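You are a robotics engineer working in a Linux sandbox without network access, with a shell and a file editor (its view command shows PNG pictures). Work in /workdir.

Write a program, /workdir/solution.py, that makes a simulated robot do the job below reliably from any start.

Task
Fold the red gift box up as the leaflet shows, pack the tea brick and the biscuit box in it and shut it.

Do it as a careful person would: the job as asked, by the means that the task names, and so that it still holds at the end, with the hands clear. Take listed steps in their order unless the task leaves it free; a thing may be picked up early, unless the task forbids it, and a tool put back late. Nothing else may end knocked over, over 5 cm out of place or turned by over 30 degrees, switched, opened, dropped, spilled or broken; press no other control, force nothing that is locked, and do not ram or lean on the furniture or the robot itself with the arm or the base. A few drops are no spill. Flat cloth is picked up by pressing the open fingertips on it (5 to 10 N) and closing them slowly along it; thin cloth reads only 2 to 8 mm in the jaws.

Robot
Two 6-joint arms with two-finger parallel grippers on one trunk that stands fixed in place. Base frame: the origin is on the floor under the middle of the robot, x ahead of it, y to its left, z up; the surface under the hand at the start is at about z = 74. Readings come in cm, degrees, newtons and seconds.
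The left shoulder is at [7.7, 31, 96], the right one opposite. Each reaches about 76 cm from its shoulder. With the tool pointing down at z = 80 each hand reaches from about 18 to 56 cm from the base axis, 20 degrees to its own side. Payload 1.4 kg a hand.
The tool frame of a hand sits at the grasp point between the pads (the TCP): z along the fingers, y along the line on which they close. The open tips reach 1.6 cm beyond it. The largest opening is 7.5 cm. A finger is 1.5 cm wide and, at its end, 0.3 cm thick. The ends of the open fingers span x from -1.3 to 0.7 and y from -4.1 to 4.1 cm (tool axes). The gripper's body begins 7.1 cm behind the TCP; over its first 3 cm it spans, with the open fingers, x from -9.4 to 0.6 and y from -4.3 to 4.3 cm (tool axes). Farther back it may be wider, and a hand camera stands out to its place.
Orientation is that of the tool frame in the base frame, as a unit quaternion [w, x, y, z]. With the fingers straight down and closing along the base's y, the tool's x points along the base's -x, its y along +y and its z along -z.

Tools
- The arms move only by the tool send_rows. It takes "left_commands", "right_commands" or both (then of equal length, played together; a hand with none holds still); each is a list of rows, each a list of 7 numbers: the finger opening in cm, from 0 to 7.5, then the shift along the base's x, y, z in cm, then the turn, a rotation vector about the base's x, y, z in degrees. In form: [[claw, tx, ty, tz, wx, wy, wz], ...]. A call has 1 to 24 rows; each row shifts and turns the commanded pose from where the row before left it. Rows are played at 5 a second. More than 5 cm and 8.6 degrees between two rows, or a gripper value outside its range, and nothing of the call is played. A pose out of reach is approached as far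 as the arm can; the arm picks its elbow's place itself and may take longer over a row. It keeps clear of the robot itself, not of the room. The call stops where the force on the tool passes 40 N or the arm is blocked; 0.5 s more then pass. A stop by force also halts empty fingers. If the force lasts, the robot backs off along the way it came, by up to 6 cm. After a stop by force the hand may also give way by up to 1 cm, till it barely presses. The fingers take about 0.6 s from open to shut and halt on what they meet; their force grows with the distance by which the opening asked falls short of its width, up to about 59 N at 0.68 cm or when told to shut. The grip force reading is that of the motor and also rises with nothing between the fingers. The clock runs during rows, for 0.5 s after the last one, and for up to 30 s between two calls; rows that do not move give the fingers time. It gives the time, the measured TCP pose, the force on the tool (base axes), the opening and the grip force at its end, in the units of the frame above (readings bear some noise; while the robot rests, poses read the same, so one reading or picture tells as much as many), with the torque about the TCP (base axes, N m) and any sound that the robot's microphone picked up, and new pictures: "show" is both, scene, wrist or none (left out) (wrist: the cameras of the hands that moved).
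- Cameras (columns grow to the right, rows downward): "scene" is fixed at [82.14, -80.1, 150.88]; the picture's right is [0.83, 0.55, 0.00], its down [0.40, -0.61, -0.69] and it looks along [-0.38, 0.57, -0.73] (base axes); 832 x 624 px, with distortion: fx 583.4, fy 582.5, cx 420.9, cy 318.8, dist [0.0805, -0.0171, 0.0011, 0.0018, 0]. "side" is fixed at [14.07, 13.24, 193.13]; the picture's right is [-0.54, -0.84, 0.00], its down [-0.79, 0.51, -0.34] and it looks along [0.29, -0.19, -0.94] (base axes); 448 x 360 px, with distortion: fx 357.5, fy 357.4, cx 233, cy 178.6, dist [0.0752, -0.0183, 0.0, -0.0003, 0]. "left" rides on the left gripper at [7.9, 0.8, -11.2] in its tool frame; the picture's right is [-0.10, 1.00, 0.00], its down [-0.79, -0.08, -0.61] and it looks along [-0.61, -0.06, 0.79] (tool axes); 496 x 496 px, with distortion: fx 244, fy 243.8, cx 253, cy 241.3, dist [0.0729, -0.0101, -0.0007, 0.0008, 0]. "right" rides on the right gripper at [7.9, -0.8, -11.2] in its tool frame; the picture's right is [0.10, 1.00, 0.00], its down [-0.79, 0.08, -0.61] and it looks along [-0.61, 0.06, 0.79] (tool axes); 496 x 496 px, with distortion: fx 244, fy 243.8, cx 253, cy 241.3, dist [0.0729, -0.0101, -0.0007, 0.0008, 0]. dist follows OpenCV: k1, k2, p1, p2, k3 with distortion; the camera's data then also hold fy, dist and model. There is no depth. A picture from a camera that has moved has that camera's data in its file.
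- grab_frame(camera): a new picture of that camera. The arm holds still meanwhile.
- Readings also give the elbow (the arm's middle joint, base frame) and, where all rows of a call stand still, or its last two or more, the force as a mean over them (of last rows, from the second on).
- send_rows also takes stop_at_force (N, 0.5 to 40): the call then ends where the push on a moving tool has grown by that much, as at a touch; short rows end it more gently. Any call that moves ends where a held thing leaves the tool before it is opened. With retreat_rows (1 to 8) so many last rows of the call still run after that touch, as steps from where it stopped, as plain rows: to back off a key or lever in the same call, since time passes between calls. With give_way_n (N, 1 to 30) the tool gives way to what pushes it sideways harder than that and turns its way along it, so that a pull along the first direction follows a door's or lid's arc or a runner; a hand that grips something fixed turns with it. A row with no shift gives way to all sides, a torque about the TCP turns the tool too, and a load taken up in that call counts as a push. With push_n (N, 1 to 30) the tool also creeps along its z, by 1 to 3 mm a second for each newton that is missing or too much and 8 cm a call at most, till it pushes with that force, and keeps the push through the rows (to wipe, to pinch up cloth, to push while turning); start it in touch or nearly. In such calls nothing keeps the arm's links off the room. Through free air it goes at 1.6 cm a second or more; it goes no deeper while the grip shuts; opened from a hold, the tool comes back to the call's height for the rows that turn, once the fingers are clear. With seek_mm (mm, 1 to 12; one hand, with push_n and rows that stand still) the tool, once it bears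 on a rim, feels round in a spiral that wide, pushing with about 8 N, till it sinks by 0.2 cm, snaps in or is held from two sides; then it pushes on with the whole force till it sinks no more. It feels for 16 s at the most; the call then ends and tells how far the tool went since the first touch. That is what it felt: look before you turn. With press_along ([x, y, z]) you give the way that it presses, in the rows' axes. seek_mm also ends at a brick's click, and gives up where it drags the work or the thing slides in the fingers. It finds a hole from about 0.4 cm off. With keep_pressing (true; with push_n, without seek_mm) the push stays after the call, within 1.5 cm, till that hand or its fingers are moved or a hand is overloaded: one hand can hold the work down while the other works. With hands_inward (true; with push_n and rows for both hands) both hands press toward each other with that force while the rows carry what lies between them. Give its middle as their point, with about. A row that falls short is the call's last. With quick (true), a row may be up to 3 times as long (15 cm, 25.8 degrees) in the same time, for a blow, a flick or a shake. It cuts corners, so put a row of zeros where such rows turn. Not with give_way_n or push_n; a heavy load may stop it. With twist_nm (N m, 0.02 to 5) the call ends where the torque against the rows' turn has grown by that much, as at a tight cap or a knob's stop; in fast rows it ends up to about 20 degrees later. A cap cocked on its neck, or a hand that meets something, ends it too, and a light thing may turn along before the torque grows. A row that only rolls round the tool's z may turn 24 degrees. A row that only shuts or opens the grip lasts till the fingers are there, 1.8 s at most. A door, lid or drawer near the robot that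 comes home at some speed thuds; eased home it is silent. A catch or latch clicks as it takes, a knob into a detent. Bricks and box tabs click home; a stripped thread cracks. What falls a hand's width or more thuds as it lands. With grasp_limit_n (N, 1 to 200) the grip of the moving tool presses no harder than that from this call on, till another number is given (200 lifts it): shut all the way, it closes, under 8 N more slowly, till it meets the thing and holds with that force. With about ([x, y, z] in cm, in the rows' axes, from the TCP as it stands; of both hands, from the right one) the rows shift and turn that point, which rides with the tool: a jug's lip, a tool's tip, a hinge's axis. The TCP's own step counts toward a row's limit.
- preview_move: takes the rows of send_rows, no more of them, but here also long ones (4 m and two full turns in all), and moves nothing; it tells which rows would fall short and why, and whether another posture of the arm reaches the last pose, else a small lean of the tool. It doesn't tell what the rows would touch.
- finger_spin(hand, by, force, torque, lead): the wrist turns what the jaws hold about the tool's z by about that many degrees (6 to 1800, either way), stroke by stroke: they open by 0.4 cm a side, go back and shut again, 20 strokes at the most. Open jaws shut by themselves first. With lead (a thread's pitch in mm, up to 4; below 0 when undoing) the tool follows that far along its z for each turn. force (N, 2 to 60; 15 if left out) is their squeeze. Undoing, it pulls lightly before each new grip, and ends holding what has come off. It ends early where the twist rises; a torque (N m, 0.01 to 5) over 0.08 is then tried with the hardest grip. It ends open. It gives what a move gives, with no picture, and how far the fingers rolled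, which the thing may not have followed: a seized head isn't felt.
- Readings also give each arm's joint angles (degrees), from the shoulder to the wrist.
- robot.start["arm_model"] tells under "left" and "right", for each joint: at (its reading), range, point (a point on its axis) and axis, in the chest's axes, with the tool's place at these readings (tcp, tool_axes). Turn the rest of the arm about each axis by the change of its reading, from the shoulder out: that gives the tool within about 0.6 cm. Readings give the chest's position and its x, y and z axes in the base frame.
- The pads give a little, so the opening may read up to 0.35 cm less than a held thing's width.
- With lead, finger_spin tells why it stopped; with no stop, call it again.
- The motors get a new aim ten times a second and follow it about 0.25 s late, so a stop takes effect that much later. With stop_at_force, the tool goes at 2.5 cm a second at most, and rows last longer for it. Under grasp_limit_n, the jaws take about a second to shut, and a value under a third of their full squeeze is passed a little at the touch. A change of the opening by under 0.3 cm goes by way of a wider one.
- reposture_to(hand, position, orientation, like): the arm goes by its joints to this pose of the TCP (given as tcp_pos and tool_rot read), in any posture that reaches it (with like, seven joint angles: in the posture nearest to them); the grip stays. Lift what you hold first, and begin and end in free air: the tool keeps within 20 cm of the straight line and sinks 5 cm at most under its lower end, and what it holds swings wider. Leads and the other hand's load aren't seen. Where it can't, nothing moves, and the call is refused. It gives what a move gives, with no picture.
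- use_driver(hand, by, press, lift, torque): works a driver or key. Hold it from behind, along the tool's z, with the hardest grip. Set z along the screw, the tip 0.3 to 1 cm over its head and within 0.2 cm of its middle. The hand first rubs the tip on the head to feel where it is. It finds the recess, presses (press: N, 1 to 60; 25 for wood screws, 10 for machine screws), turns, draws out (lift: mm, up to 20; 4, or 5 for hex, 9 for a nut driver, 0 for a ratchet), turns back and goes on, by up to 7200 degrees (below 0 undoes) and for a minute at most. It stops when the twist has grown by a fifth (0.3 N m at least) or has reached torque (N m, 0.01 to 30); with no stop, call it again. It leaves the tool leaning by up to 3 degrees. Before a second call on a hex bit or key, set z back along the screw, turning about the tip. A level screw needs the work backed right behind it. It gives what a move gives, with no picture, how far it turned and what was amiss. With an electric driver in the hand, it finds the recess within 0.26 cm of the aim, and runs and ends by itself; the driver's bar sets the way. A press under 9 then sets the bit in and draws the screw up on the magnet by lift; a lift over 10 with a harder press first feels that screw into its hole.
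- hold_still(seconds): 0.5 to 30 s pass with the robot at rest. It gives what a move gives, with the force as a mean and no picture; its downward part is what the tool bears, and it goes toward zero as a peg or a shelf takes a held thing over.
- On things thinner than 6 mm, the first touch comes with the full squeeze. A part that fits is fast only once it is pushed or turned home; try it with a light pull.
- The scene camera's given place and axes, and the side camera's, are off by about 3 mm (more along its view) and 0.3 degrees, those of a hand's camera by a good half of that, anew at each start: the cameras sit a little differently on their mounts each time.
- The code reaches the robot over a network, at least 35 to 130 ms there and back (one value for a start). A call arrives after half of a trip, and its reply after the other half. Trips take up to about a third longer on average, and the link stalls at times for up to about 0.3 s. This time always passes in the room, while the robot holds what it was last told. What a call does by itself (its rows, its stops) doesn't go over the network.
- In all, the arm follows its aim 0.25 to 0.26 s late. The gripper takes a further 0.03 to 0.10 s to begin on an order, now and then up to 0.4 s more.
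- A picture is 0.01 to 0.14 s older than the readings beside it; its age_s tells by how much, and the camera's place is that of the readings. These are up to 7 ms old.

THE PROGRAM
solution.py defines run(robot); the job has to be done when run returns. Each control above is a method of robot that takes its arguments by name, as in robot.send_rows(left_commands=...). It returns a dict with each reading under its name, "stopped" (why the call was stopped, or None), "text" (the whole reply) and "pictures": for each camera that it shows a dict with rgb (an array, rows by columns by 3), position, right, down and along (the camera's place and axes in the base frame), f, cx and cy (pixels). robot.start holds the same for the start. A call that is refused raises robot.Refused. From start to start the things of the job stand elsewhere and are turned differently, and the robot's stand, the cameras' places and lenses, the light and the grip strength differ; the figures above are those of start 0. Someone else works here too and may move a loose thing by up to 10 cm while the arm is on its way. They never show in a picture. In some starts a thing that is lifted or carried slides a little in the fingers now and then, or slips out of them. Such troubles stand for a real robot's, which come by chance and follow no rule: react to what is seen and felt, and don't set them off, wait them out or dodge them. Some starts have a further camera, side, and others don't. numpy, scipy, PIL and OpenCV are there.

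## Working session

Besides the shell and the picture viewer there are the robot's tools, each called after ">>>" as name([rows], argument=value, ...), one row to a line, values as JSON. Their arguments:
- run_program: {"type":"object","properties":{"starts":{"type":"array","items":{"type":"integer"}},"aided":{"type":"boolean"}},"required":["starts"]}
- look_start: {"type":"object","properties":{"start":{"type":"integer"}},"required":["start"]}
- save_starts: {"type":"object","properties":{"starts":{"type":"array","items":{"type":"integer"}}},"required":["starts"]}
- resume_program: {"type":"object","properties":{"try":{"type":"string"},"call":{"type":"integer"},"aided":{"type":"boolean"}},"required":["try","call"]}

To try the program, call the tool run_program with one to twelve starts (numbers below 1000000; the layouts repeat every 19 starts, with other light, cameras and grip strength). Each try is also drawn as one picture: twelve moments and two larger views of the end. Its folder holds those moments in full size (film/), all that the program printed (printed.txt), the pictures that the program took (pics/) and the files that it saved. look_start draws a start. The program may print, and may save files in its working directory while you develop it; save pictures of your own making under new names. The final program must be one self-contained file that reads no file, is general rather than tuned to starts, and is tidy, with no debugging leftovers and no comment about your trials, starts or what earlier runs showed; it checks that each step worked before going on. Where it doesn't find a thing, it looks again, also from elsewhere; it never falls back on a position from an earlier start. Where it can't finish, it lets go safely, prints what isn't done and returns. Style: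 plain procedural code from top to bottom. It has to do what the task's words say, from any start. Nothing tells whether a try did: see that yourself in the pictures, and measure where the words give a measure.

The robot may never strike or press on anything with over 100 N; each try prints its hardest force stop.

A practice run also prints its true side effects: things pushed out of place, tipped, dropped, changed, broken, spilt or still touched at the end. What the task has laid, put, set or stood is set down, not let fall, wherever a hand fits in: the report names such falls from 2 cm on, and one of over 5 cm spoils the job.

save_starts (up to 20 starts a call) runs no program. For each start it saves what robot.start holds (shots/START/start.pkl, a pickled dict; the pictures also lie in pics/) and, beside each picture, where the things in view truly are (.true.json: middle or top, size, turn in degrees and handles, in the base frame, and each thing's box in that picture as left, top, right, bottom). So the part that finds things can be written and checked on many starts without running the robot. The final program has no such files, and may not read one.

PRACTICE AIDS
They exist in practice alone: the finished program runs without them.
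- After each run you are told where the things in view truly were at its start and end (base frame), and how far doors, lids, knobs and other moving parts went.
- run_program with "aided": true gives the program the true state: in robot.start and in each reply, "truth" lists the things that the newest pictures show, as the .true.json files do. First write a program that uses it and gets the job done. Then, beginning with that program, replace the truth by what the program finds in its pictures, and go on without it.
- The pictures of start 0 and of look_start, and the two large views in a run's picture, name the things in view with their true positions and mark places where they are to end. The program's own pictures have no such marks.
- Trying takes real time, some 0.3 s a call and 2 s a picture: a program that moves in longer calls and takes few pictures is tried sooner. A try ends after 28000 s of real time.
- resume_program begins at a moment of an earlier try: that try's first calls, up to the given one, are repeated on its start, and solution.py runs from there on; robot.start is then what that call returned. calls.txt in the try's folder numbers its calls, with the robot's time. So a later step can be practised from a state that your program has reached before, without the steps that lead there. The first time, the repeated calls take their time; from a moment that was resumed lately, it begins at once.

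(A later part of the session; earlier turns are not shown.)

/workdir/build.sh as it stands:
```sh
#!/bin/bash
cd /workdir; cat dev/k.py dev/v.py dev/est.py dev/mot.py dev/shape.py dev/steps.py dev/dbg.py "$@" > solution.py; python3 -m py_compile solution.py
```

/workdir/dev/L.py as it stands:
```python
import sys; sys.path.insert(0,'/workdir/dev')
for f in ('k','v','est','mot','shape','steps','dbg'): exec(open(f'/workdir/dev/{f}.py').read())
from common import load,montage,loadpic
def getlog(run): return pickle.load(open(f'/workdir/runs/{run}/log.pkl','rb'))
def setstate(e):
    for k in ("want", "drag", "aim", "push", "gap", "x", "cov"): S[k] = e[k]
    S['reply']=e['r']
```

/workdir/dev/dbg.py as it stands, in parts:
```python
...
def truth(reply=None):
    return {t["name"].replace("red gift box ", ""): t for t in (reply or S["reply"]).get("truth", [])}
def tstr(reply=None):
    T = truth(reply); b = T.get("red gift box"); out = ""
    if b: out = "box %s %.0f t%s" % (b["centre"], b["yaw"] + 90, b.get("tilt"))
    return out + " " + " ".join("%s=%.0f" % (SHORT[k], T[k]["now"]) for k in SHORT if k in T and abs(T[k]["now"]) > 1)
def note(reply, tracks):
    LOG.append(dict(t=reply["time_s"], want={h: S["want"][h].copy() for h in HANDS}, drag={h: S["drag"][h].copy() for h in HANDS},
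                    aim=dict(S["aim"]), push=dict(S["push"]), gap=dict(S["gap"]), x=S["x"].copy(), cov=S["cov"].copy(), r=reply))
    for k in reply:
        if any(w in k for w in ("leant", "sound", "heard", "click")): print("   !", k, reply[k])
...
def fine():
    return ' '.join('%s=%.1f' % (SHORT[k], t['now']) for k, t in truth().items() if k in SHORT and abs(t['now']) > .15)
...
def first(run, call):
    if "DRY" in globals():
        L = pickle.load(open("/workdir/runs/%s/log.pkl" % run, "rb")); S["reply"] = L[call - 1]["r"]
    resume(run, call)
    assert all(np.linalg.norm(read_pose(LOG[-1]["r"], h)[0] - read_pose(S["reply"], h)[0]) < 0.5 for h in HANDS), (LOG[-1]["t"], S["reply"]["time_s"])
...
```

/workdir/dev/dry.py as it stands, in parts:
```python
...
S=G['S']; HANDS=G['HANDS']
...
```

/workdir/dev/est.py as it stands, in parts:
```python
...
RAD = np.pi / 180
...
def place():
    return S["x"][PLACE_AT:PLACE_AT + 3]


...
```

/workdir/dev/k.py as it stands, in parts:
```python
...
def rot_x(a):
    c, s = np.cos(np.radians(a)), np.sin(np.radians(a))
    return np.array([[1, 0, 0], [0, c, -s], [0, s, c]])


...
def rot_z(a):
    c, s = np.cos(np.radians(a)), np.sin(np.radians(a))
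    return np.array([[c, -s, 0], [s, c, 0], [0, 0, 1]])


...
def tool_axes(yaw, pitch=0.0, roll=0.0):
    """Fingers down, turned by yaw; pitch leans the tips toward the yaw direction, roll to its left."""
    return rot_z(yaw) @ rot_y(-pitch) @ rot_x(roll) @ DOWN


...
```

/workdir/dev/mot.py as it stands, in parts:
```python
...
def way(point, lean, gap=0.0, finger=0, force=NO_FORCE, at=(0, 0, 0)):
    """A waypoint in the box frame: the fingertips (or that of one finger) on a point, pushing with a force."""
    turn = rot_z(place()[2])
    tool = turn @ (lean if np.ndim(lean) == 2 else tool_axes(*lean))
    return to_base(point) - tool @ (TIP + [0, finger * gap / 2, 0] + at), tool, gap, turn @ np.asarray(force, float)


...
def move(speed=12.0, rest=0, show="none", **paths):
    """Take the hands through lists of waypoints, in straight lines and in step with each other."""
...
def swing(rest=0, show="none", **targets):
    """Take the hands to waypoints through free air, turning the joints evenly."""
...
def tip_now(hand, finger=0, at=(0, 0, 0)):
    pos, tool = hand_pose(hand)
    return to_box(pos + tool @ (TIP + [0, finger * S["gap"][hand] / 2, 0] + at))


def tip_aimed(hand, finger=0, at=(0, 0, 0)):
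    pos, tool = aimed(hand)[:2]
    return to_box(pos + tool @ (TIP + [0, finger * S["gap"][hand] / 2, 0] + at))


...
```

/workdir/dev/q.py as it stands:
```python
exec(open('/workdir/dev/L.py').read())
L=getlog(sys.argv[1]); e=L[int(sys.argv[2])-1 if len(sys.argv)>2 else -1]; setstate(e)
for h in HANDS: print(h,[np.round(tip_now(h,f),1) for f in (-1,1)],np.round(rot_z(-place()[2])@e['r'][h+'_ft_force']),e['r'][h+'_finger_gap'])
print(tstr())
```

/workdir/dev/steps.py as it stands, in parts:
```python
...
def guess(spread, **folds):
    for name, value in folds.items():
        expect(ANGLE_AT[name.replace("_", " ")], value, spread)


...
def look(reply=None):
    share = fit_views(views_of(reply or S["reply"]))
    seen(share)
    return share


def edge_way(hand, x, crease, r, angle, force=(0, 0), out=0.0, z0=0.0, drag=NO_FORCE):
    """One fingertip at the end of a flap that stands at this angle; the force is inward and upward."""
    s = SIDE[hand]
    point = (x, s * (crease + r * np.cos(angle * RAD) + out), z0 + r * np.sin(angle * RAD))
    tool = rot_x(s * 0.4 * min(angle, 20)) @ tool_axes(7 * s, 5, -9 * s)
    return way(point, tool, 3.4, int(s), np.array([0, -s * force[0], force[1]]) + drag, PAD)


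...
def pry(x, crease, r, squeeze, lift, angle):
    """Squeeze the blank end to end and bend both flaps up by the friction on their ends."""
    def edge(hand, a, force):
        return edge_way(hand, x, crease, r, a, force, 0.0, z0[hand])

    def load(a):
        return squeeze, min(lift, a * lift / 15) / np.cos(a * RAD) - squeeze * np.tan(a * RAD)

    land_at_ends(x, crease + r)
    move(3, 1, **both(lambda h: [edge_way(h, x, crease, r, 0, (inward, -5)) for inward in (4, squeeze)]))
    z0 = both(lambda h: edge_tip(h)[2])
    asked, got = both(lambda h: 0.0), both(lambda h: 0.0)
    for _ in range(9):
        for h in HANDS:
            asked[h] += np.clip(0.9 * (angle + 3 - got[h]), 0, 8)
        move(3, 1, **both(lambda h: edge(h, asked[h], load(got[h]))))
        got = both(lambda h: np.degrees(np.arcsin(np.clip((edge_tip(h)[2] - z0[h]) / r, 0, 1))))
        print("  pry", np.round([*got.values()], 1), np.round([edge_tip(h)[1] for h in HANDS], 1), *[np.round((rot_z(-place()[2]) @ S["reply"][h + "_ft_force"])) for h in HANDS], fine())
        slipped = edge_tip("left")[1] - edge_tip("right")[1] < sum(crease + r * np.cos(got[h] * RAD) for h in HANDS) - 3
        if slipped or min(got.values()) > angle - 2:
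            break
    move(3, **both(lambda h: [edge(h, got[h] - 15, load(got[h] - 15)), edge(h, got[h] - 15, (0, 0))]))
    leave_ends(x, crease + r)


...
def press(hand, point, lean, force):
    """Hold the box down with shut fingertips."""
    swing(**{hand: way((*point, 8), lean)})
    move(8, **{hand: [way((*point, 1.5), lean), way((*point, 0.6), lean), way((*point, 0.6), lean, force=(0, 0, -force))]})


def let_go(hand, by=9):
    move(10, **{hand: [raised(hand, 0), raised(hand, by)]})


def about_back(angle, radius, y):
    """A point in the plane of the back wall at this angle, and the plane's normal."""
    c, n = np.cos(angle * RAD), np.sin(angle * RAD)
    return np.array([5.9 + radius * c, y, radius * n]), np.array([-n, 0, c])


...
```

>>> resume_program(try="027_start11", call=47, aided=true)

```text
start 11: the program ran to its end; ended at 145 s after 36 calls; force stops 0; side effects: none; picture: runs/031_start11/film.png
truly, at the start (base frame, cm): red gift box middle [37.1, 5.5, 74.1], turned -77.0 degrees; tea brick middle [39.8, 43.6, 75.0], turned 19.0 degrees; red gift box inside top [37.5, 5.6, 74.3], turned -77.0 degrees; biscuit box middle [48.0, -23.2, 74.9], turned -136.0 degrees; red gift box left inner wall middle [32.4, 25.1, 74.1], turned to 0.0 degrees (shut 90.0, open 0.0); red gift box left wall top middle [33.2, 21.7, 74.1], turned to 0.0 degrees (shut 90.0, open 0.0); red gift box right inner wall middle [41.7, -14.2, 74.1], turned to 0.0 degrees (shut 90.0, open 0.0); red gift box left outer wall middle [34.1, 18.2, 74.1], turned to -0.0 degrees (shut 90.0, open 0.0); red gift box left front ear middle [25.5, 15.2, 74.1], turned to -0.0 degrees (shut 90.0, open 0.0); red gift box right wall top middle [40.9,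 -10.8, 74.1], turned to 0.0 degrees (shut 90.0, open 0.0); red gift box right front ear middle [31.1, -8.4, 74.1], turned to -0.0 degrees (shut 90.0, open 0.0); red gift box left back ear middle [43.1, 19.4, 74.1], turned to 0.0 degrees (shut 90.0, open 0.0)
truly, at the end (base frame, cm): red gift box middle [36.1, 10.2, 74.1], turned -85.0 degrees; tea brick middle [44.9, 45.8, 75.0], turned 0.0 degrees; red gift box inside top [36.5, 10.2, 74.3], turned -85.0 degrees; biscuit box middle [45.0, -42.6, 74.9], turned -180.0 degrees; red gift box right back ear middle [44.6, -1.1, 77.0], turned to 20.7 degrees (shut 90.0, open 0.0); red gift box right inner wall middle [37.9, -10.0, 74.2], turned to -0.0 degrees (shut 90.0, open 0.0); red gift box right wall top middle [37.6, -6.5, 74.2], turned to 0.8 degrees (shut 90.0, open 0.0); red gift box right lid wing middle [51.6, 0.4, 82.9], turned to 7.2 degrees (shut 90.0, open 0.0); red gift box left front ear middle [26.0, 21.4, 74.2], turned to 0.4 degrees (shut 90.0, open 0.0); red gift box right outer wall middle [37.3, -2.9, 74.2], turned to 0.0 degrees (shut 90.0, open 0.0); red gift box left outer wall middle [34.9, 23.2, 74.2], turned to 0.2 degrees (shut 90.0, open 0.0); red gift box left wall top middle [34.6, 26.8, 74.2], turned to 0.1 degrees (shut 90.0, open 0.0); red gift box left inner wall middle [34.3, 30.3, 74.2], turned to -0.1 degrees (shut 90.0, open 0.0); red gift box front wall middle [27.0, 9.3, 74.2], turned to 0.3 degrees (shut 90.0, open 0.0); red gift box right front ear middle [28.2, -2.7, 74.2], turned to 0.0 degrees (shut 90.0, open 0.0); red gift box left back ear middle [42.7, 22.8, 76.8], turned to 14.1 degrees (shut 90.0, open 0.0)
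truly, parts that move: red gift box left inner wall turns from 90 (shut) to 0 (open) degrees: 0 at the start, -0.1 to 0 on the way, -0.1 at the end; red gift box left wall top turns from 90 (shut) to 0 (open) degrees: 0 at the start, -0.2 to 0.1 on the way, 0.1 at the end; red gift box right inner wall turns from 90 (shut) to 0 (open) degrees: 0 at the start, 0 to 0 on the way, -0 at the end; red gift box left outer wall turns from 90 (shut) to 0 (open) degrees: -0 at the start, -0 to 0.8 on the way, 0.2 at the end; red gift box left front ear turns from 90 (shut) to 0 (open) degrees: -0 at the start, -0 to 0.4 on the way, 0.4 at the end; red gift box right wall top turns from 90 (shut) to 0 (open) degrees: 0 at the start, 0 to 0.8 on the way, 0.8 at the end; red gift box right front ear turns from 90 (shut) to 0 (open) degrees: -0 at the start, -0 to -0 on the way, 0 at the end; red gift box left back ear turns from 90 (shut) to 0 (open) degrees: 0 at the start, 0 to 14.6 on the way, 14.1 at the end
#47 look 0.66 [36.   9.6  1.5] ([36.1, 9.5], 2.0, 0) LBe 15/15 RBe 15/16
   r [ 10.3 -13.9   3.8] [-0.1 -0.1 -0.2] [0. 0. 0.] RBe=16
   r [ 10.3 -12.9   3.7] [0.2 0.  0. ] [0. 0. 0.] RBe=16
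   r [ 10.5 -11.7   3.8] [-0.1  0.  -0. ] [-0. -0.  0.] RBe=16
   r [ 11.  -10.5   4. ] [-0.  -0.2 -0.2] [-0.  0.  0.] RBe=22
   r [11.5 -9.5  4.1] [-0.  -0.1 -0.2] [0. 1. 0.] RBe=29
   r [11.9 -8.7  4.1] [-0.2 -0.2 -0.2] [0. 1. 1.] RBe=32
   r [12.  -8.   4.2] [ 0.  -0.4 -0.4] [0. 1. 1.] RBe=35
   r [12.  -7.3  4.3] [ 0.2 -0.6 -0.6] [1. 2. 1.] RBe=37 B=1
   r [12.  -6.6  4.5] [ 0.3 -0.9 -0.8] [0. 3. 1.] RBe=39 B=3
   r [11.8 -6.   5.1] [ 0.5 -0.9 -1.2] [-0.  5.  2.] RBe=40 B=6
   r [11.4 -5.7  5.7] [ 0.7 -0.8 -1. ] [-1.  5.  4.] RBe=42 B=14
   r [11.  -5.6  6.3] [ 0.8 -0.7 -0.8] [-3.  5.  5.] RBe=44 B=24
   r [10.6 -5.6  6.8] [ 0.7 -0.5 -0.4] [-5.  5.  7.] RBe=43 B=36
   r [10.3 -5.6  7.2] [ 0.3 -0.2 -0.2] [-6.  5.  8.] RBe=42 B=47
#67 look 0.74 [36. 10.  5.] ([36.1, 10.1], 5.0, 0) B 16/17 LBe 14/14 RBe 21/21
   r [16.7 -9.1  8.9] [-0.5 -0.2 -0.4] [-1.  0.  2.] Rw=11 RBe=21 B=29 lid=1
   r [13.3 -9.3 11.3] [-0.5 -0.  -0.5] [-1.  1.  2.] Rw=16 RBe=21 B=40 lid=4
   r [ 9.5 -9.9 12.9] [-0.2 -0.2 -0.5] [-1.  1.  1.] Rw=21 B=50 RBe=21 lid=7
   r [  5.5 -10.7  13.4] [ 0.2 -0.3 -0.2] [-1.  1.  1.] Rw=19 B=66 RBe=21 lid=7
   r [  1.8 -11.6  13. ] [ 0.3 -0.1  0. ] [-1.  2.  1.] Rw=16 B=83 RBe=21 lid=7
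   r [ -1.  -11.6  12.6] [0.3 0.1 0.1] [-1.  2.  0.] Rw=14 B=96 RBe=21 lid=7
   r [ -2.1 -11.6  12.3] [0.6 0.2 0.2] [-2.  2.  0.] Rw=17 B=96 lid=11 RBe=21
   r [ -2.7 -11.6  12.1] [0.7 0.2 0.3] [-3.  1.  1.] Rw=19 B=98 lid=13 RBe=21
   r [ -2.7 -11.6  12.1] [0.4 0.1 0.3] [-4. -0.  1.] Rw=20 B=98 lid=14 RBe=21
#83 look 0.47 [35.9 10.1  5. ] ([36.1, 10.2], 5.0, 0) B 83/? LBe 14/14 RBe 21/21 Rw 0/7
```

```bash
cd /workdir; tail -5 runs/031_start11/calls.txt; ls runs/031_start11/pics | tail; python3 dev/q.py 031_start11; python3 - <<'E'
exec(open('/workdir/dev/L.py').read())
L=getlog('031_start11')
for i in range(66,len(L)):
    setstate(L[i]); print(i+1,tstr(L[i]['r']), np.round(rot_z(-place()[2])@L[i]['r']['right_ft_force']),np.round(rot_z(-place()[2])@L[i]['r']['left_ft_force']))
E
```

```text
79 137.7 s send_rows
80 138.4 s send_rows
81 141.0 s send_rows
82 142.6 s send_rows
83 144.9 s send_rows
067_scene.json
067_scene.png
091_right.json
091_right.png
091_scene.json
091_scene.png
110_left.json
110_left.png
110_scene.json
110_scene.png
left [array([-8.1, 11.9, 14.1]), array([-8.1, 11.9, 14.1])] [ 0. -1. -2.] 0.0
right [array([  6.8, -18. ,  12.8]), array([ -0.6, -17.9,  13.6])] [ 1.  0. -1.] 7.46
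box [36.1, 10.2, 74.1] 5 t0 LBe=14 RBe=21 Rw=7
67 box [36.1, 10.1, 74.1] 5 t0 B=17 LBe=14 RBe=21 [-2.  0. -2.] [-2.  1. 21.]
68 box [36.2, 10.1, 75.0] 5 t8 B=17 LBe=14 RBe=21 [-1.  1. -1.] [ 0. -1. -2.]
69 box [36.1, 10.1, 74.1] 5 t0 B=17 LBe=14 RBe=21 [-1.  1. -1.] [-2.  1. 19.]
70 box [36.1, 10.1, 74.1] 5 t0 B=17 LBe=14 RBe=21 [-4. -1.  2.] [-2.  1. 18.]
71 box [36.1, 10.1, 74.1] 5 t0 B=17 LBe=14 RBe=21 [-3. -2.  2.] [-2. -0. 17.]
72 box [36.1, 10.1, 74.1] 5 t0 B=29 lid=1 LBe=14 RBe=21 Rw=11 [ 5. -1. -3.] [-3.  1. 18.]
73 box [36.1, 10.2, 74.1] 5 t0 B=40 lid=4 LBe=14 RBe=21 Rw=16 [ 7.  0. -3.] [-1.  1. 17.]
74 box [36.1, 10.2, 74.1] 5 t0 B=50 lid=7 LBe=14 RBe=21 Rw=21 [ 4. -1. -2.] [-2.  1. 18.]
75 box [36.1, 10.2, 74.1] 5 t0 B=66 lid=7 LBe=14 RBe=21 Rw=19 [ 6.  1. -2.] [-2.  1. 18.]
76 box [36.1, 10.2, 74.1] 5 t0 B=83 lid=7 LBe=14 RBe=21 Rw=16 [ 0. -1. -0.] [-1.  0. 18.]
77 box [36.1, 10.2, 74.1] 5 t0 B=96 lid=7 LBe=14 RBe=21 Rw=14 [ 4. -1.  1.] [-2.  1. 18.]
78 box [36.1, 10.2, 74.2] 5 t0 B=96 lid=11 LBe=14 RBe=21 Rw=17 [ 5. -0. -0.] [-2.  0. 18.]
79 box [36.1, 10.2, 74.2] 5 t0 B=98 lid=13 LBe=14 RBe=21 Rw=19 [ 7.  0. -1.] [-3.  1. 18.]
80 box [36.1, 10.2, 74.2] 5 t0 B=98 lid=14 LBe=14 RBe=21 Rw=20 [ 5.  1. -0.] [-3.  1. 18.]
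81 box [36.1, 10.2, 74.1] 5 t0 B=44 LBe=14 RBe=21 Rw=7 [ 2. -0. -1.] [-2.  2. 16.]
82 box [36.1, 10.2, 74.1] 5 t0 B=44 LBe=14 RBe=21 Rw=7 [-0.  0. -2.] [-2.  1. -3.]
83 box [36.1, 10.2, 74.1] 5 t0 LBe=14 RBe=21 Rw=7 [ 1.  0. -1.] [ 0. -1. -2.]
```

View /workdir/runs/031_start11/film.png

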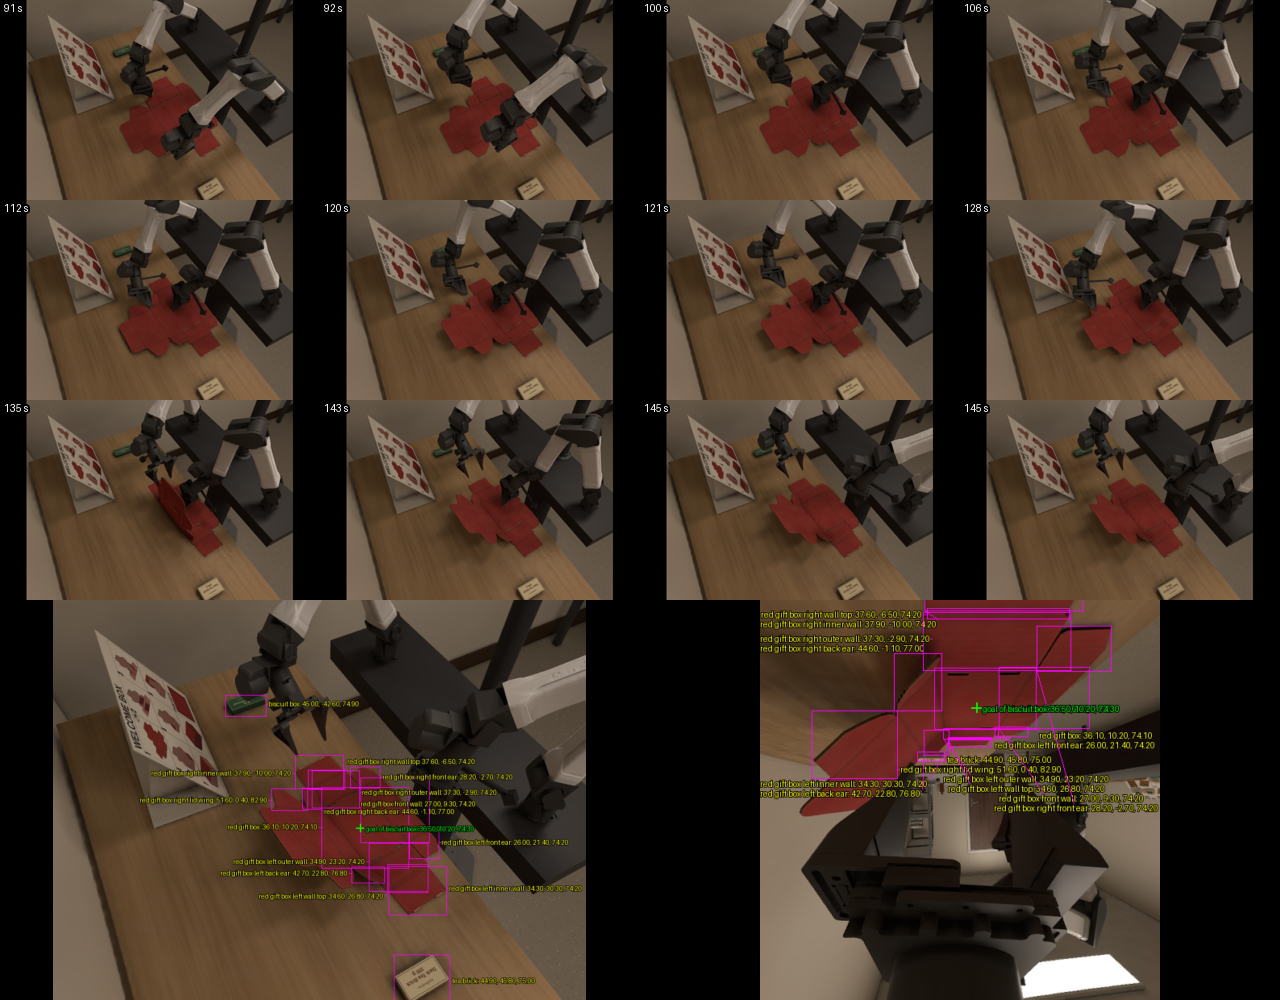

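```bash
cd /workdir
cat > dev/e.py <<'E'
def main():
    first('027_start11',47)
    guess(5,left_back_ear=15,right_back_ear=15); look()
    press('left',(9,4),(90,20,-40),20)
    def arc(a,r=4.2,f=0):
        lean=np.interp(a,[90,170],[35,15])
        n=np.array([0,np.sin(a*RAD),np.cos(a*RAD)])
        return way(np.array([9,-9.5-r*np.cos(a*RAD),0.15+r*np.sin(a*RAD)])-0.45*n,(-10,0,lean),0,force=f*n)
    swing(right=way((9,-18,5),(-10,0,35)))
    move(6,right=[way((9,-16.5,.6),(-10,0,35)),way((9,-14.2,.6),(-10,0,35))])
    ear=lambda: truth()['right back ear']['now']
    now=15
    for a,hold in ((40,0),(40,25),(60,0),(60,0),(60,0),(60,25),(90,0),(90,25),(120,0),(120,25),(150,0),(172,0),(172,25)):
        move(10,1,right=[arc(b,f=2) for b in np.linspace(now,a,int((a-now)/15)+2)[1:]])
        top=ear(); F=rot_z(-place()[2])@S['reply']['right_ft_force']; lag=tip_now('right')-tip_aimed('right')
        if hold and 'DRY' not in globals():
            S['reply']=S['robot'].hold_still(seconds=hold); note(S['reply'],{})
        top2=ear(); now=max(15,0.3*a)
        move(10,1,right=[arc(b) for b in np.linspace(a,now,int((a-now)/15)+2)[1:]])
        print(a,hold,'top',top,top2,'rest',ear(),'F',np.round(F),lag,fine())
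    S['reply']=S['robot'].hold_still(seconds=30) if 'DRY' not in globals() else S['reply']; print(fine())
E
./build.sh dev/e.py; python3 dev/dry.py 11
```

```text
dry calls 30 time 150
```

>>> resume_program(try="027_start11", call=47, aided=true)

```text
start 11: the program ran to its end; ended at 308 s after 36 calls; force stops 0; side effects: gift box back is still touched; picture: runs/032_start11/film.png
truly, at the start (base frame, cm): red gift box middle [37.1, 5.5, 74.1], turned -77.0 degrees; tea brick middle [39.8, 43.6, 75.0], turned 19.0 degrees; red gift box inside top [37.5, 5.6, 74.3], turned -77.0 degrees; biscuit box middle [48.0, -23.2, 74.9], turned -136.0 degrees; red gift box left inner wall middle [32.4, 25.1, 74.1], turned to 0.0 degrees (shut 90.0, open 0.0); red gift box left wall top middle [33.2, 21.7, 74.1], turned to 0.0 degrees (shut 90.0, open 0.0); red gift box right inner wall middle [41.7, -14.2, 74.1], turned to 0.0 degrees (shut 90.0, open 0.0); red gift box left outer wall middle [34.1, 18.2, 74.1], turned to -0.0 degrees (shut 90.0, open 0.0); red gift box left front ear middle [25.5, 15.2, 74.1], turned to -0.0 degrees (shut 90.0, open 0.0); red gift box right wall top middle [40.9, -10.8, 74.1], turned to 0.0 degrees (shut 90.0, open 0.0); red gift box right front ear middle [31.1, -8.4, 74.1], turned to -0.0 degrees (shut 90.0, open 0.0); red gift box left back ear middle [43.1, 19.4, 74.1], turned to 0.0 degrees (shut 90.0, open 0.0)
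truly, at the end (base frame, cm): red gift box middle [36.3, 9.5, 74.2], turned -88.0 degrees; tea brick middle [44.9, 45.8, 75.0], turned 0.0 degrees; red gift box inside top [36.7, 9.5, 74.3], turned -88.0 degrees; biscuit box middle [45.0, -42.6, 74.9], turned -180.0 degrees; red gift box back wall middle [45.5, 9.8, 74.1], turned to -0.0 degrees (shut 90.0, open 0.0); red gift box right back ear middle [45.6, 0.9, 76.7], turned to 103.7 degrees (shut 90.0, open 0.0); red gift box left back ear middle [44.9, 21.8, 74.8], turned to 14.3 degrees (shut 90.0, open 0.0); red gift box right outer wall middle [36.8, -3.6, 74.2], turned to 0.0 degrees (shut 90.0, open 0.0); red gift box right wall top middle [36.9, -7.2, 74.2], turned to -0.0 degrees (shut 90.0, open 0.0); red gift box lid middle [54.5, 10.1, 74.1], turned to 0.0 degrees (shut 90.0, open 0.0); red gift box right lid wing middle [54.9, -1.0, 74.2], turned to 0.2 degrees (shut 90.0, open 0.0); red gift box right inner wall middle [37.0, -10.7, 74.2], turned to -0.0 degrees (shut 90.0, open 0.0); red gift box left outer wall middle [35.9, 22.6, 74.2], turned to 0.0 degrees (shut 90.0, open 0.0); red gift box left lid wing middle [54.1, 21.2, 74.2], turned to 0.2 degrees (shut 90.0, open 0.0); red gift box left wall top middle [35.7, 26.2, 74.2], turned to -0.0 degrees (shut 90.0, open 0.0); red gift box front wall middle [27.2, 9.2, 74.2], turned to -0.0 degrees (shut 90.0, open 0.0)
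truly, parts that move: red gift box left inner wall turns from 90 (shut) to 0 (open) degrees: 0 at the start, 0 to 0 on the way, 0 at the end; red gift box left wall top turns from 90 (shut) to 0 (open) degrees: 0 at the start, 0 to 0 on the way, -0 at the end; red gift box right inner wall turns from 90 (shut) to 0 (open) degrees: 0 at the start, 0 to 0 on the way, -0 at the end; red gift box left outer wall turns from 90 (shut) to 0 (open) degrees: -0 at the start, -0 to -0 on the way, 0 at the end; red gift box left front ear turns from 90 (shut) to 0 (open) degrees: -0 at the start, -0 to -0 on the way, -0 at the end; red gift box right wall top turns from 90 (shut) to 0 (open) degrees: 0 at the start, 0 to 0 on the way, -0 at the end; red gift box right front ear turns from 90 (shut) to 0 (open) degrees: -0 at the start, -0 to -0 on the way, 0 at the end; red gift box left back ear turns from 90 (shut) to 0 (open) degrees: 0 at the start, 0 to 14.6 on the way, 14.3 at the end
#47 look 0.66 [36.   9.6  1.5] ([36.1, 9.5], 2.0, 0) LBe 15/15 RBe 15/16
40 0 top 41.0 41.0 rest 19.3 F [-3. -4.  1.] [ 0.2  -0.4   0.24] RBe=19.3 LBe=14.6
40 25 top 40.8 44.5 rest 28.3 F [-0. -2. -1.] [ 0.14 -0.15  0.06] RBe=28.3 LBe=14.5
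60 0 top 60.2 60.2 rest 29.6 F [ 0. -2. -3.] [-0.02  0.3   0.02] RBe=29.6 LBe=14.5
60 0 top 61.1 61.1 rest 30.3 F [ 1.  0. -3.] [-0.09  0.42  0.04] RBe=30.3 LBe=14.5
60 0 top 62.0 62.0 rest 31.0 F [-0. -0. -2.] [0.01 0.47 0.08] RBe=31.0 LBe=14.5
60 25 top 62.3 65.0 rest 36.4 F [ 0. -0. -2.] [-0.15  0.52  0.03] RBe=36.4 LBe=14.5
90 0 top 87.0 87.0 rest 42.2 F [-3. -2.  1.] [-0.18  0.17 -0.16] RBe=42.2 LBe=14.5
90 25 top 88.6 91.3 rest 52.8 F [-4. -3.  0.] [-0.1   0.25 -0.  ] RBe=52.8 LBe=14.4 Lw=0.2
120 0 top 120.3 120.3 rest 60.4 F [-3. -2.  1.] [ 0.05  0.44 -0.07] RBe=60.4 LBe=14.4 Lw=0.2
120 25 top 119.5 121.0 rest 71.3 F [-3. -3. -0.] [ 0.03  0.39 -0.04] RBe=71.3 LBe=14.4 Lw=0.2
150 0 top 149.4 149.4 rest 78.2 F [-4. -3.  1.] [-0.04  0.19 -0.29] RBe=78.2 LBe=14.4 Lw=0.2
172 0 top 172.0 172.0 rest 89.2 F [-4. -3.  1.] [-0.13 -0.03 -0.4 ] RBe=89.2 LBe=14.4 Lw=0.2
172 25 top 172.0 172.0 rest 103.8 F [-4. -2.  2.] [-0.17 -0.09 -0.41] RBe=103.8 LBe=14.4 Rw=0.2 Lw=0.2
RBe=103.7 LBe=14.3 Rw=0.2 Lw=0.2
```

```bash
cd /workdir
cat > dev/e.py <<'E'
def hold(t):
    while t>0 and 'DRY' not in globals():
        S['reply']=S['robot'].hold_still(seconds=min(t,30)); note(S['reply'],{}); t-=30
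def main():
    first('027_start11',47)
    guess(5,left_back_ear=15,right_back_ear=15); look()
    # flatten the left ear
    ear=lambda h='right': truth()[h+' back ear']['now']
    for t in (0,30,90):
        press('left',(9,13),(90,10,-20),8); top=ear('left'); hold(t); let_go('left',4); print('flat',t,top,ear('left'))
    press('left',(9,4),(90,20,-40),20)
    def arc(a,r=4.2,f=0):
        lean=np.interp(a,[90,170],[35,15])
        n=np.array([0,np.sin(a*RAD),np.cos(a*RAD)])
        return way(np.array([9,-9.5-r*np.cos(a*RAD),0.15+r*np.sin(a*RAD)])-0.45*n,(-10,0,lean),0,force=f*n)
    swing(right=way((9,-18,5),(-10,0,35)))
    move(6,right=[way((9,-16.5,.6),(-10,0,35)),way((9,-14.2,.6),(-10,0,35))])
    now=15
    for a,t in ((90,0),(90,10),(90,20),(90,30),(90,60),(90,120),(90,240)):
        move(10,1,right=[arc(b,f=2) for b in np.linspace(now,a,int((a-now)/15)+2)[1:]])
        top=ear(); t0=time.time(); hold(t); t0=time.time()-t0
        top2=ear(); now=max(15,0.3*a)
        move(10,1,right=[arc(b) for b in np.linspace(a,now,int((a-now)/15)+2)[1:]])
        print(a,t,'top',top,top2,'rest',ear(),'wall time %.0f'%t0)
    hold(120); print(fine())
E
./build.sh dev/e.py; python3 dev/dry.py 11
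```

```text
dry calls 27 time 142
```

>>> resume_program(try="027_start11", call=47, aided=true)

```text
start 11: the program ran to its end; ended at 876 s after 52 calls; force stops 0; side effects: gift box back is still touched; picture: runs/033_start11/film.png
truly, at the start (base frame, cm): red gift box middle [37.1, 5.5, 74.1], turned -77.0 degrees; tea brick middle [39.8, 43.6, 75.0], turned 19.0 degrees; red gift box inside top [37.5, 5.6, 74.3], turned -77.0 degrees; biscuit box middle [48.0, -23.2, 74.9], turned -136.0 degrees; red gift box left inner wall middle [32.4, 25.1, 74.1], turned to 0.0 degrees (shut 90.0, open 0.0); red gift box left wall top middle [33.2, 21.7, 74.1], turned to 0.0 degrees (shut 90.0, open 0.0); red gift box right inner wall middle [41.7, -14.2, 74.1], turned to 0.0 degrees (shut 90.0, open 0.0); red gift box left outer wall middle [34.1, 18.2, 74.1], turned to -0.0 degrees (shut 90.0, open 0.0); red gift box left front ear middle [25.5, 15.2, 74.1], turned to -0.0 degrees (shut 90.0, open 0.0); red gift box right wall top middle [40.9, -10.8, 74.1], turned to 0.0 degrees (shut 90.0, open 0.0); red gift box right front ear middle [31.1, -8.4, 74.1], turned to -0.0 degrees (shut 90.0, open 0.0); red gift box left back ear middle [43.1, 19.4, 74.1], turned to 0.0 degrees (shut 90.0, open 0.0)
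truly, at the end (base frame, cm): red gift box middle [36.4, 9.6, 74.2], turned -88.0 degrees; tea brick middle [44.9, 45.8, 75.0], turned 0.0 degrees; red gift box inside top [36.8, 9.6, 74.3], turned -88.0 degrees; biscuit box middle [45.0, -42.6, 74.9], turned -180.0 degrees; red gift box right back ear middle [45.7, -1.2, 76.3], turned to 54.3 degrees (shut 90.0, open 0.0); red gift box back wall middle [45.5, 9.9, 74.1], turned to -0.0 degrees (shut 90.0, open 0.0); red gift box right outer wall middle [36.8, -3.5, 74.2], turned to 0.0 degrees (shut 90.0, open 0.0); red gift box left back ear middle [45.0, 21.9, 74.5], turned to 6.7 degrees (shut 90.0, open 0.0); red gift box right wall top middle [36.9, -7.1, 74.2], turned to -0.0 degrees (shut 90.0, open 0.0); red gift box right inner wall middle [37.0, -10.6, 74.2], turned to 0.0 degrees (shut 90.0, open 0.0); red gift box lid middle [54.5, 10.1, 74.1], turned to 0.0 degrees (shut 90.0, open 0.0); red gift box right lid wing middle [54.9, -1.0, 74.2], turned to 0.2 degrees (shut 90.0, open 0.0); red gift box left lid wing middle [54.2, 21.2, 74.2], turned to 0.3 degrees (shut 90.0, open 0.0); red gift box left outer wall middle [36.0, 22.7, 74.2], turned to 0.0 degrees (shut 90.0, open 0.0); red gift box left wall top middle [35.9, 26.2, 74.2], turned to -0.0 degrees (shut 90.0, open 0.0); red gift box right front ear middle [27.7, -2.8, 74.2], turned to -0.0 degrees (shut 90.0, open 0.0)
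truly, parts that move: red gift box left inner wall turns from 90 (shut) to 0 (open) degrees: 0 at the start, 0 to 0 on the way, -0 at the end; red gift box left wall top turns from 90 (shut) to 0 (open) degrees: 0 at the start, 0 to 0 on the way, -0 at the end; red gift box right inner wall turns from 90 (shut) to 0 (open) degrees: 0 at the start, 0 to 0 on the way, 0 at the end; red gift box left outer wall turns from 90 (shut) to 0 (open) degrees: -0 at the start, -0 to -0 on the way, 0 at the end; red gift box left front ear turns from 90 (shut) to 0 (open) degrees: -0 at the start, -0 to -0 on the way, -0 at the end; red gift box right wall top turns from 90 (shut) to 0 (open) degrees: 0 at the start, 0 to 0 on the way, -0 at the end; red gift box right front ear turns from 90 (shut) to 0 (open) degrees: -0 at the start, -0 to -0 on the way, -0 at the end; red gift box left back ear turns from 90 (shut) to 0 (open) degrees: 0 at the start, -0.1 to 14.6 on the way, 6.7 at the end
#47 look 0.66 [36.   9.6  1.5] ([36.1, 9.5], 2.0, 0) LBe 15/15 RBe 15/16
flat 0 -0.0 7.4
flat 30 -0.0 6.2
flat 90 -0.1 6.1
90 0 top 90.5 90.5 rest 44.0 wall time 0
90 10 top 88.9 89.7 rest 51.3 wall time 18
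90 20 top 89.8 91.7 rest 53.1 wall time 36
90 30 top 91.2 92.7 rest 53.8 wall time 52
90 60 top 90.5 93.0 rest 54.0 wall time 92
90 120 top 90.5 93.6 rest 54.4 wall time 223
90 240 top 91.2 93.3 rest 54.4 wall time 391
RBe=54.3 LBe=6.7 Rw=0.2 Lw=0.3
```

```bash
cd /workdir
cat > dev/e.py <<'E'
def hold(t):
    while t>0 and 'DRY' not in globals():
        S['reply']=S['robot'].hold_still(seconds=min(t,30)); note(S['reply'],{}); t-=30
def main():
    first('027_start11',47)
    guess(5,left_back_ear=15,right_back_ear=15); look()
    ear=lambda h='right': truth()[h+' back ear']['now'] if 'DRY' not in globals() else 50
    press('left',(9,4),(90,20,-40),20)
    def arc(a,f=0,side=1,r=4.4):
        lean=np.interp(a,[90,170],[35,15]) if side>0 else 0
        n=np.array([0,np.sin(a*RAD),np.cos(a*RAD)])*side
        return way(np.array([9,-9.5-r*np.cos(a*RAD),0.15+r*np.sin(a*RAD)])-0.45*n,(-10,0,lean),0,force=f*n)
    def sweep(a,b,f=0,side=1): move(12,1,right=[arc(c,f,side) for c in np.linspace(a,b,int(abs(b-a)/15)+2)[1:]])
    swing(right=way((9,-18,5),(-10,0,35)))
    move(6,right=[way((9,-16.5,.6),(-10,0,35)),way((9,-14.2,.6),(-10,0,35))])
    now=15
    for by in (8,15,25,25,45,0):
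        sweep(now,90,1.5); top=ear(); sweep(90,30); rest=ear()
        print('forward',top,'rest',rest)
        if not by: break
        move(14,right=[arc(30,r=7),arc(rest,r=7.5),arc(rest+20,0,-1,7),arc(rest+20,0,-1)])
        sweep(rest+20,rest-by,1,-1); low=ear(); sweep(rest-by,rest+20,0,-1)
        print('back',low,'rest',ear())
        now=min(30,ear()-10)
        move(14,right=[arc(rest+20,0,-1,7),arc(ear(),r=7.5),arc(now,r=7),arc(now)])
E
./build.sh dev/e.py; python3 dev/dry.py 11
```

```text
dry calls 36 time 164
```

>>> resume_program(try="027_start11", call=47, aided=true)

```text
start 11: the program ran to its end; ended at 163 s after 36 calls; force stops 0; side effects: gift box back is still touched; picture: runs/034_start11/film.png
truly, at the start (base frame, cm): red gift box middle [37.1, 5.5, 74.1], turned -77.0 degrees; tea brick middle [39.8, 43.6, 75.0], turned 19.0 degrees; red gift box inside top [37.5, 5.6, 74.3], turned -77.0 degrees; biscuit box middle [48.0, -23.2, 74.9], turned -136.0 degrees; red gift box left inner wall middle [32.4, 25.1, 74.1], turned to 0.0 degrees (shut 90.0, open 0.0); red gift box left wall top middle [33.2, 21.7, 74.1], turned to 0.0 degrees (shut 90.0, open 0.0); red gift box right inner wall middle [41.7, -14.2, 74.1], turned to 0.0 degrees (shut 90.0, open 0.0); red gift box left outer wall middle [34.1, 18.2, 74.1], turned to -0.0 degrees (shut 90.0, open 0.0); red gift box left front ear middle [25.5, 15.2, 74.1], turned to -0.0 degrees (shut 90.0, open 0.0); red gift box right wall top middle [40.9, -10.8, 74.1], turned to 0.0 degrees (shut 90.0, open 0.0); red gift box right front ear middle [31.1, -8.4, 74.1], turned to -0.0 degrees (shut 90.0, open 0.0); red gift box left back ear middle [43.1,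 19.4, 74.1], turned to 0.0 degrees (shut 90.0, open 0.0)
truly, at the end (base frame, cm): red gift box middle [36.2, 9.5, 74.2], turned -88.0 degrees; tea brick middle [44.9, 45.8, 75.0], turned 0.0 degrees; red gift box inside top [36.6, 9.5, 74.3], turned -88.0 degrees; biscuit box middle [45.0, -42.6, 74.9], turned -180.0 degrees; red gift box right back ear middle [45.7, -1.7, 75.9], turned to 40.3 degrees (shut 90.0, open 0.0); red gift box back wall middle [45.4, 9.8, 74.1], turned to 0.0 degrees (shut 90.0, open 0.0); red gift box left back ear middle [44.8, 21.8, 74.8], turned to 14.5 degrees (shut 90.0, open 0.0); red gift box right outer wall middle [36.7, -3.6, 74.2], turned to 0.0 degrees (shut 90.0, open 0.0); red gift box right wall top middle [36.8, -7.2, 74.2], turned to -0.0 degrees (shut 90.0, open 0.0); red gift box right inner wall middle [37.0, -10.7, 74.2], turned to -0.0 degrees (shut 90.0, open 0.0); red gift box lid middle [54.3, 10.2, 74.1], turned to 0.0 degrees (shut 90.0, open 0.0); red gift box right lid wing middle [54.8, -1.0, 74.2], turned to 0.1 degrees (shut 90.0, open 0.0); red gift box left lid wing middle [54.0, 21.3, 74.2], turned to 0.1 degrees (shut 90.0, open 0.0); red gift box left outer wall middle [35.7, 22.6, 74.2], turned to 0.0 degrees (shut 90.0, open 0.0); red gift box left wall top middle [35.6, 26.1, 74.2], turned to 0.0 degrees (shut 90.0, open 0.0); red gift box right front ear middle [27.7, -3.0, 74.2], turned to 0.0 degrees (shut 90.0, open 0.0)
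truly, parts that move: red gift box left inner wall turns from 90 (shut) to 0 (open) degrees: 0 at the start, 0 to 0 on the way, 0 at the end; red gift box left wall top turns from 90 (shut) to 0 (open) degrees: 0 at the start, 0 to 0 on the way, 0 at the end; red gift box right inner wall turns from 90 (shut) to 0 (open) degrees: 0 at the start, 0 to 0 on the way, -0 at the end; red gift box left outer wall turns from 90 (shut) to 0 (open) degrees: -0 at the start, -0 to -0 on the way, 0 at the end; red gift box left front ear turns from 90 (shut) to 0 (open) degrees: -0 at the start, -0 to -0 on the way, -0 at the end; red gift box right wall top turns from 90 (shut) to 0 (open) degrees: 0 at the start, 0 to 0 on the way, -0 at the end; red gift box right front ear turns from 90 (shut) to 0 (open) degrees: -0 at the start, -0 to -0 on the way, 0 at the end; red gift box left back ear turns from 90 (shut) to 0 (open) degrees: 0 at the start, 0 to 14.6 on the way, 14.5 at the end
#47 look 0.66 [36.   9.6  1.5] ([36.1, 9.5], 2.0, 0) LBe 15/15 RBe 15/16
forward 88.2 rest 42.8
back 24.3 rest 32.2
forward 88.5 rest 45.0
back 22.8 rest 34.4
forward 88.8 rest 46.6
back 16.0 rest 32.9
forward 89.4 rest 45.7
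back 16.3 rest 33.6
forward 89.5 rest 46.2
back -0.0 rest 16.7
forward 86.3 rest 40.3
```

```bash
cd /workdir
head -12 runs/027_start11/printed.txt | cut -c1-200; python3 - <<'E'
exec(open('/workdir/dev/L.py').read())
L=getlog('027_start11')
for i in range(22,40):
    setstate(L[i]); print(i+1,round(L[i]['t']),list(L[i]['r']['pictures']),np.round(tip_now('left'),1),np.round(place(),1))
E
```

```text
#30 look 0.73 [36.1  9.6  1.2] ([36.2, 9.7], 1.0, 0) 
  z0 [ 0.06 -0.03] [ 15.3 -13.8] 
  pry [ 5.4 12.9] [ 14.5 -14.5] [-0.  7. -2.] [ -3. -10.   0.] LBe=3.7 RBe=11.8
  pry [12.1 12.9] [ 14.4 -14.5] [ 0.  8. -1.] [-2. -9.  1.] LBe=10.6 RBe=11.8
  rest LBe=0.2
  z0 [ 0.07 -0.01] [ 14.6 -14.5] 
  pry [ 6.1 14.5] [ 14.6 -14.4] [-1.  7. -2.] [-4. -9.  1.] LBe=4.6 RBe=13.7
  pry [17.7 19.7] [ 14.4 -14.2] [-2.  8. -0.] [-2. -8.  2.] LBe=16.9 RBe=19.1
  pry [26.4 32.5] [ 14.1 -13.8] [-0.  8.  1.] [-3. -9.  3.] LBe=25.0 RBe=32.1
  pry [32.5 32.1] [ 13.8 -13.8] [0. 8. 2.] [-1. -7.  4.] LBe=31.2 RBe=31.8
  pry [35.3 32.9] [ 13.7 -13.7] [-0.  8.  2.] [-3. -9.  4.] RBe=32.6 LBe=34.4
  pry [35.3 32.8] [ 13.7 -13.7] [0. 7. 2.] [-2. -9.  4.] RBe=32.6 LBe=34.5
23 58 [] [-0.5 27.5 18.3] [36.9  5.4 13.2]
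24 60 [] [-5.9 21.9 18.3] [36. 10.  0.]
25 64 [] [ 9.  14.5  5.3] [36.9  5.4 13.2]
26 65 [] [ 8.5 14.7  0.3] [36.9  5.4 13.2]
27 67 [] [ 8.6 13.2  0.4] [36.9  5.4 13.2]
28 68 [] [ 8.3 12.8  0.4] [36. 10.  0.]
29 69 [] [ 8.5 15.6  0.6] [36. 10.  0.]
30 71 ['scene', 'right', 'left'] [ 9.  15.7  8.6] [36. 10.  0.]
31 73 [] [ 9.  14.9  5.2] [36.1  9.6  1.2]
32 74 [] [ 8.7 14.7  0.3] [36.1  9.6  1.2]
33 76 [] [ 8.7 13.7  0.3] [36.1  9.6  1.2]
34 77 [] [ 8.6 12.9  0.8] [36.1  9.6  1.2]
35 78 [] [ 8.6 12.8  1.4] [36.1  9.6  1.2]
36 80 [] [ 8.8 13.6  0.4] [36.1  9.6  1.2]
37 81 [] [ 8.7 13.   0.4] [36.1  9.6  1.2]
38 82 [] [ 8.5 13.   0.8] [36.1  9.6  1.2]
39 83 [] [ 8.8 12.8  1.8] [36.1  9.6  1.2]
40 84 [] [ 8.8 12.5  2.6] [36.1  9.6  1.2]
```

```bash
cd /workdir; cp dev/steps.py dev/steps_old.py; python3 - <<'E'
s=open('dev/steps.py').read()
s=s.replace("tool = rot_x(s * 0.4 * min(angle, 20)) @ tool_axes(7 * s, 5, -9 * s)","tool = rot_x(s * 0.4 * angle) @ tool_axes(7 * s, 5, -9 * s)")
s=s.replace("return squeeze, min(lift, a * lift / 15) / np.cos(a * RAD) - squeeze * np.tan(a * RAD)","return squeeze, min(lift, 0.6 + a * lift / 40) / np.cos(a * RAD) - squeeze * np.tan(a * RAD)")
s=s.replace("for _ in range(9):","for _ in range(11):")
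s=s[:s.index("def about_back")]
open('dev/steps.py','w').write(s)
E
cat > dev/e.py <<'E'
def main():
    first('027_start11',30)
    look()
    pry(0,16.7,6.65,9,3.3,46)
    guess(8,left_top=15,right_top=15); guess(3,left_inner=0,right_inner=0,left_outer=0,right_outer=0); look()
E
./build.sh dev/e.py; python3 dev/dry.py 11
```

```text
dry calls 12 time 87
```

>>> resume_program(try="027_start11", call=30, aided=true)

```text
start 11: the program ran to its end; ended at 74 s after 2 calls; force stops 1, the hardest at 40 N; side effects: none; picture: runs/035_start11/film.png
truly, at the start (base frame, cm): red gift box middle [37.1, 5.5, 74.1], turned -77.0 degrees; tea brick middle [39.8, 43.6, 75.0], turned 19.0 degrees; red gift box inside top [37.5, 5.6, 74.3], turned -77.0 degrees; biscuit box middle [48.0, -23.2, 74.9], turned -136.0 degrees; red gift box left inner wall middle [32.4, 25.1, 74.1], turned to 0.0 degrees (shut 90.0, open 0.0); red gift box left wall top middle [33.2, 21.7, 74.1], turned to 0.0 degrees (shut 90.0, open 0.0); red gift box right inner wall middle [41.7, -14.2, 74.1], turned to 0.0 degrees (shut 90.0, open 0.0); red gift box left outer wall middle [34.1, 18.2, 74.1], turned to -0.0 degrees (shut 90.0, open 0.0); red gift box left front ear middle [25.5, 15.2, 74.1], turned to -0.0 degrees (shut 90.0, open 0.0); red gift box right wall top middle [40.9, -10.8, 74.1], turned to 0.0 degrees (shut 90.0, open 0.0); red gift box right front ear middle [31.1, -8.4, 74.1], turned to -0.0 degrees (shut 90.0, open 0.0); red gift box left back ear middle [43.1, 19.4, 74.1], turned to 0.0 degrees (shut 90.0, open 0.0)
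truly, at the end (base frame, cm): red gift box middle [36.2, 9.7, 74.1], turned -89.0 degrees; tea brick middle [44.9, 45.8, 75.0], turned 0.0 degrees; red gift box inside top [36.6, 9.7, 74.3], turned -89.0 degrees; biscuit box middle [45.0, -42.6, 74.9], turned -180.0 degrees; red gift box right inner wall middle [36.7, -10.5, 74.2], turned to 0.0 degrees (shut 90.0, open 0.0); red gift box left inner wall middle [35.7, 29.9, 74.2], turned to 0.0 degrees (shut 90.0, open 0.0); red gift box right wall top middle [36.6, -6.9, 74.2], turned to 0.0 degrees (shut 90.0, open 0.0); red gift box left wall top middle [35.8, 26.4, 74.2], turned to 0.0 degrees (shut 90.0, open 0.0); red gift box right outer wall middle [36.5, -3.4, 74.2], turned to 0.0 degrees (shut 90.0, open 0.0); red gift box left outer wall middle [35.9, 22.8, 74.2], turned to 0.0 degrees (shut 90.0, open 0.0); red gift box right front ear middle [27.5, -2.6, 74.2], turned to 0.0 degrees (shut 90.0, open 0.0); red gift box left back ear middle [44.9, 22.1, 74.2], turned to 0.1 degrees (shut 90.0, open 0.0); red gift box right back ear middle [45.5, -2.2, 74.2], turned to 0.0 degrees (shut 90.0, open 0.0); red gift box left front ear middle [26.9, 21.7, 74.2], turned to 0.0 degrees (shut 90.0, open 0.0); red gift box left lid wing middle [54.1, 21.3, 74.2], turned to 0.0 degrees (shut 90.0, open 0.0); red gift box right lid wing middle [54.6, -1.0, 74.2], turned to 0.0 degrees (shut 90.0, open 0.0)
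truly, parts that move: red gift box left inner wall turns from 90 (shut) to 0 (open) degrees: 0 at the start, 0 to 0 on the way, 0 at the end; red gift box left wall top turns from 90 (shut) to 0 (open) degrees: 0 at the start, 0 to 0 on the way, 0 at the end; red gift box right inner wall turns from 90 (shut) to 0 (open) degrees: 0 at the start, 0 to 0 on the way, 0 at the end; red gift box left outer wall turns from 90 (shut) to 0 (open) degrees: -0 at the start, -0 to -0 on the way, 0 at the end; red gift box left front ear turns from 90 (shut) to 0 (open) degrees: -0 at the start, -0 to -0 on the way, 0 at the end; red gift box right wall top turns from 90 (shut) to 0 (open) degrees: 0 at the start, 0 to 0 on the way, 0 at the end; red gift box right front ear turns from 90 (shut) to 0 (open) degrees: -0 at the start, -0 to -0 on the way, 0 at the end; red gift box left back ear turns from 90 (shut) to 0 (open) degrees: 0 at the start, 0 to 0.1 on the way, 0.1 at the end
#30 look 0.50 [36.  10.   0.2] ([36.2, 9.7], 1.0, 0) 
TROUBLE stopped in row 5 (left hand): the force on the tool passed its limit at 40 N (the readings are from after the stop); the commanded pose is now the measured one
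```

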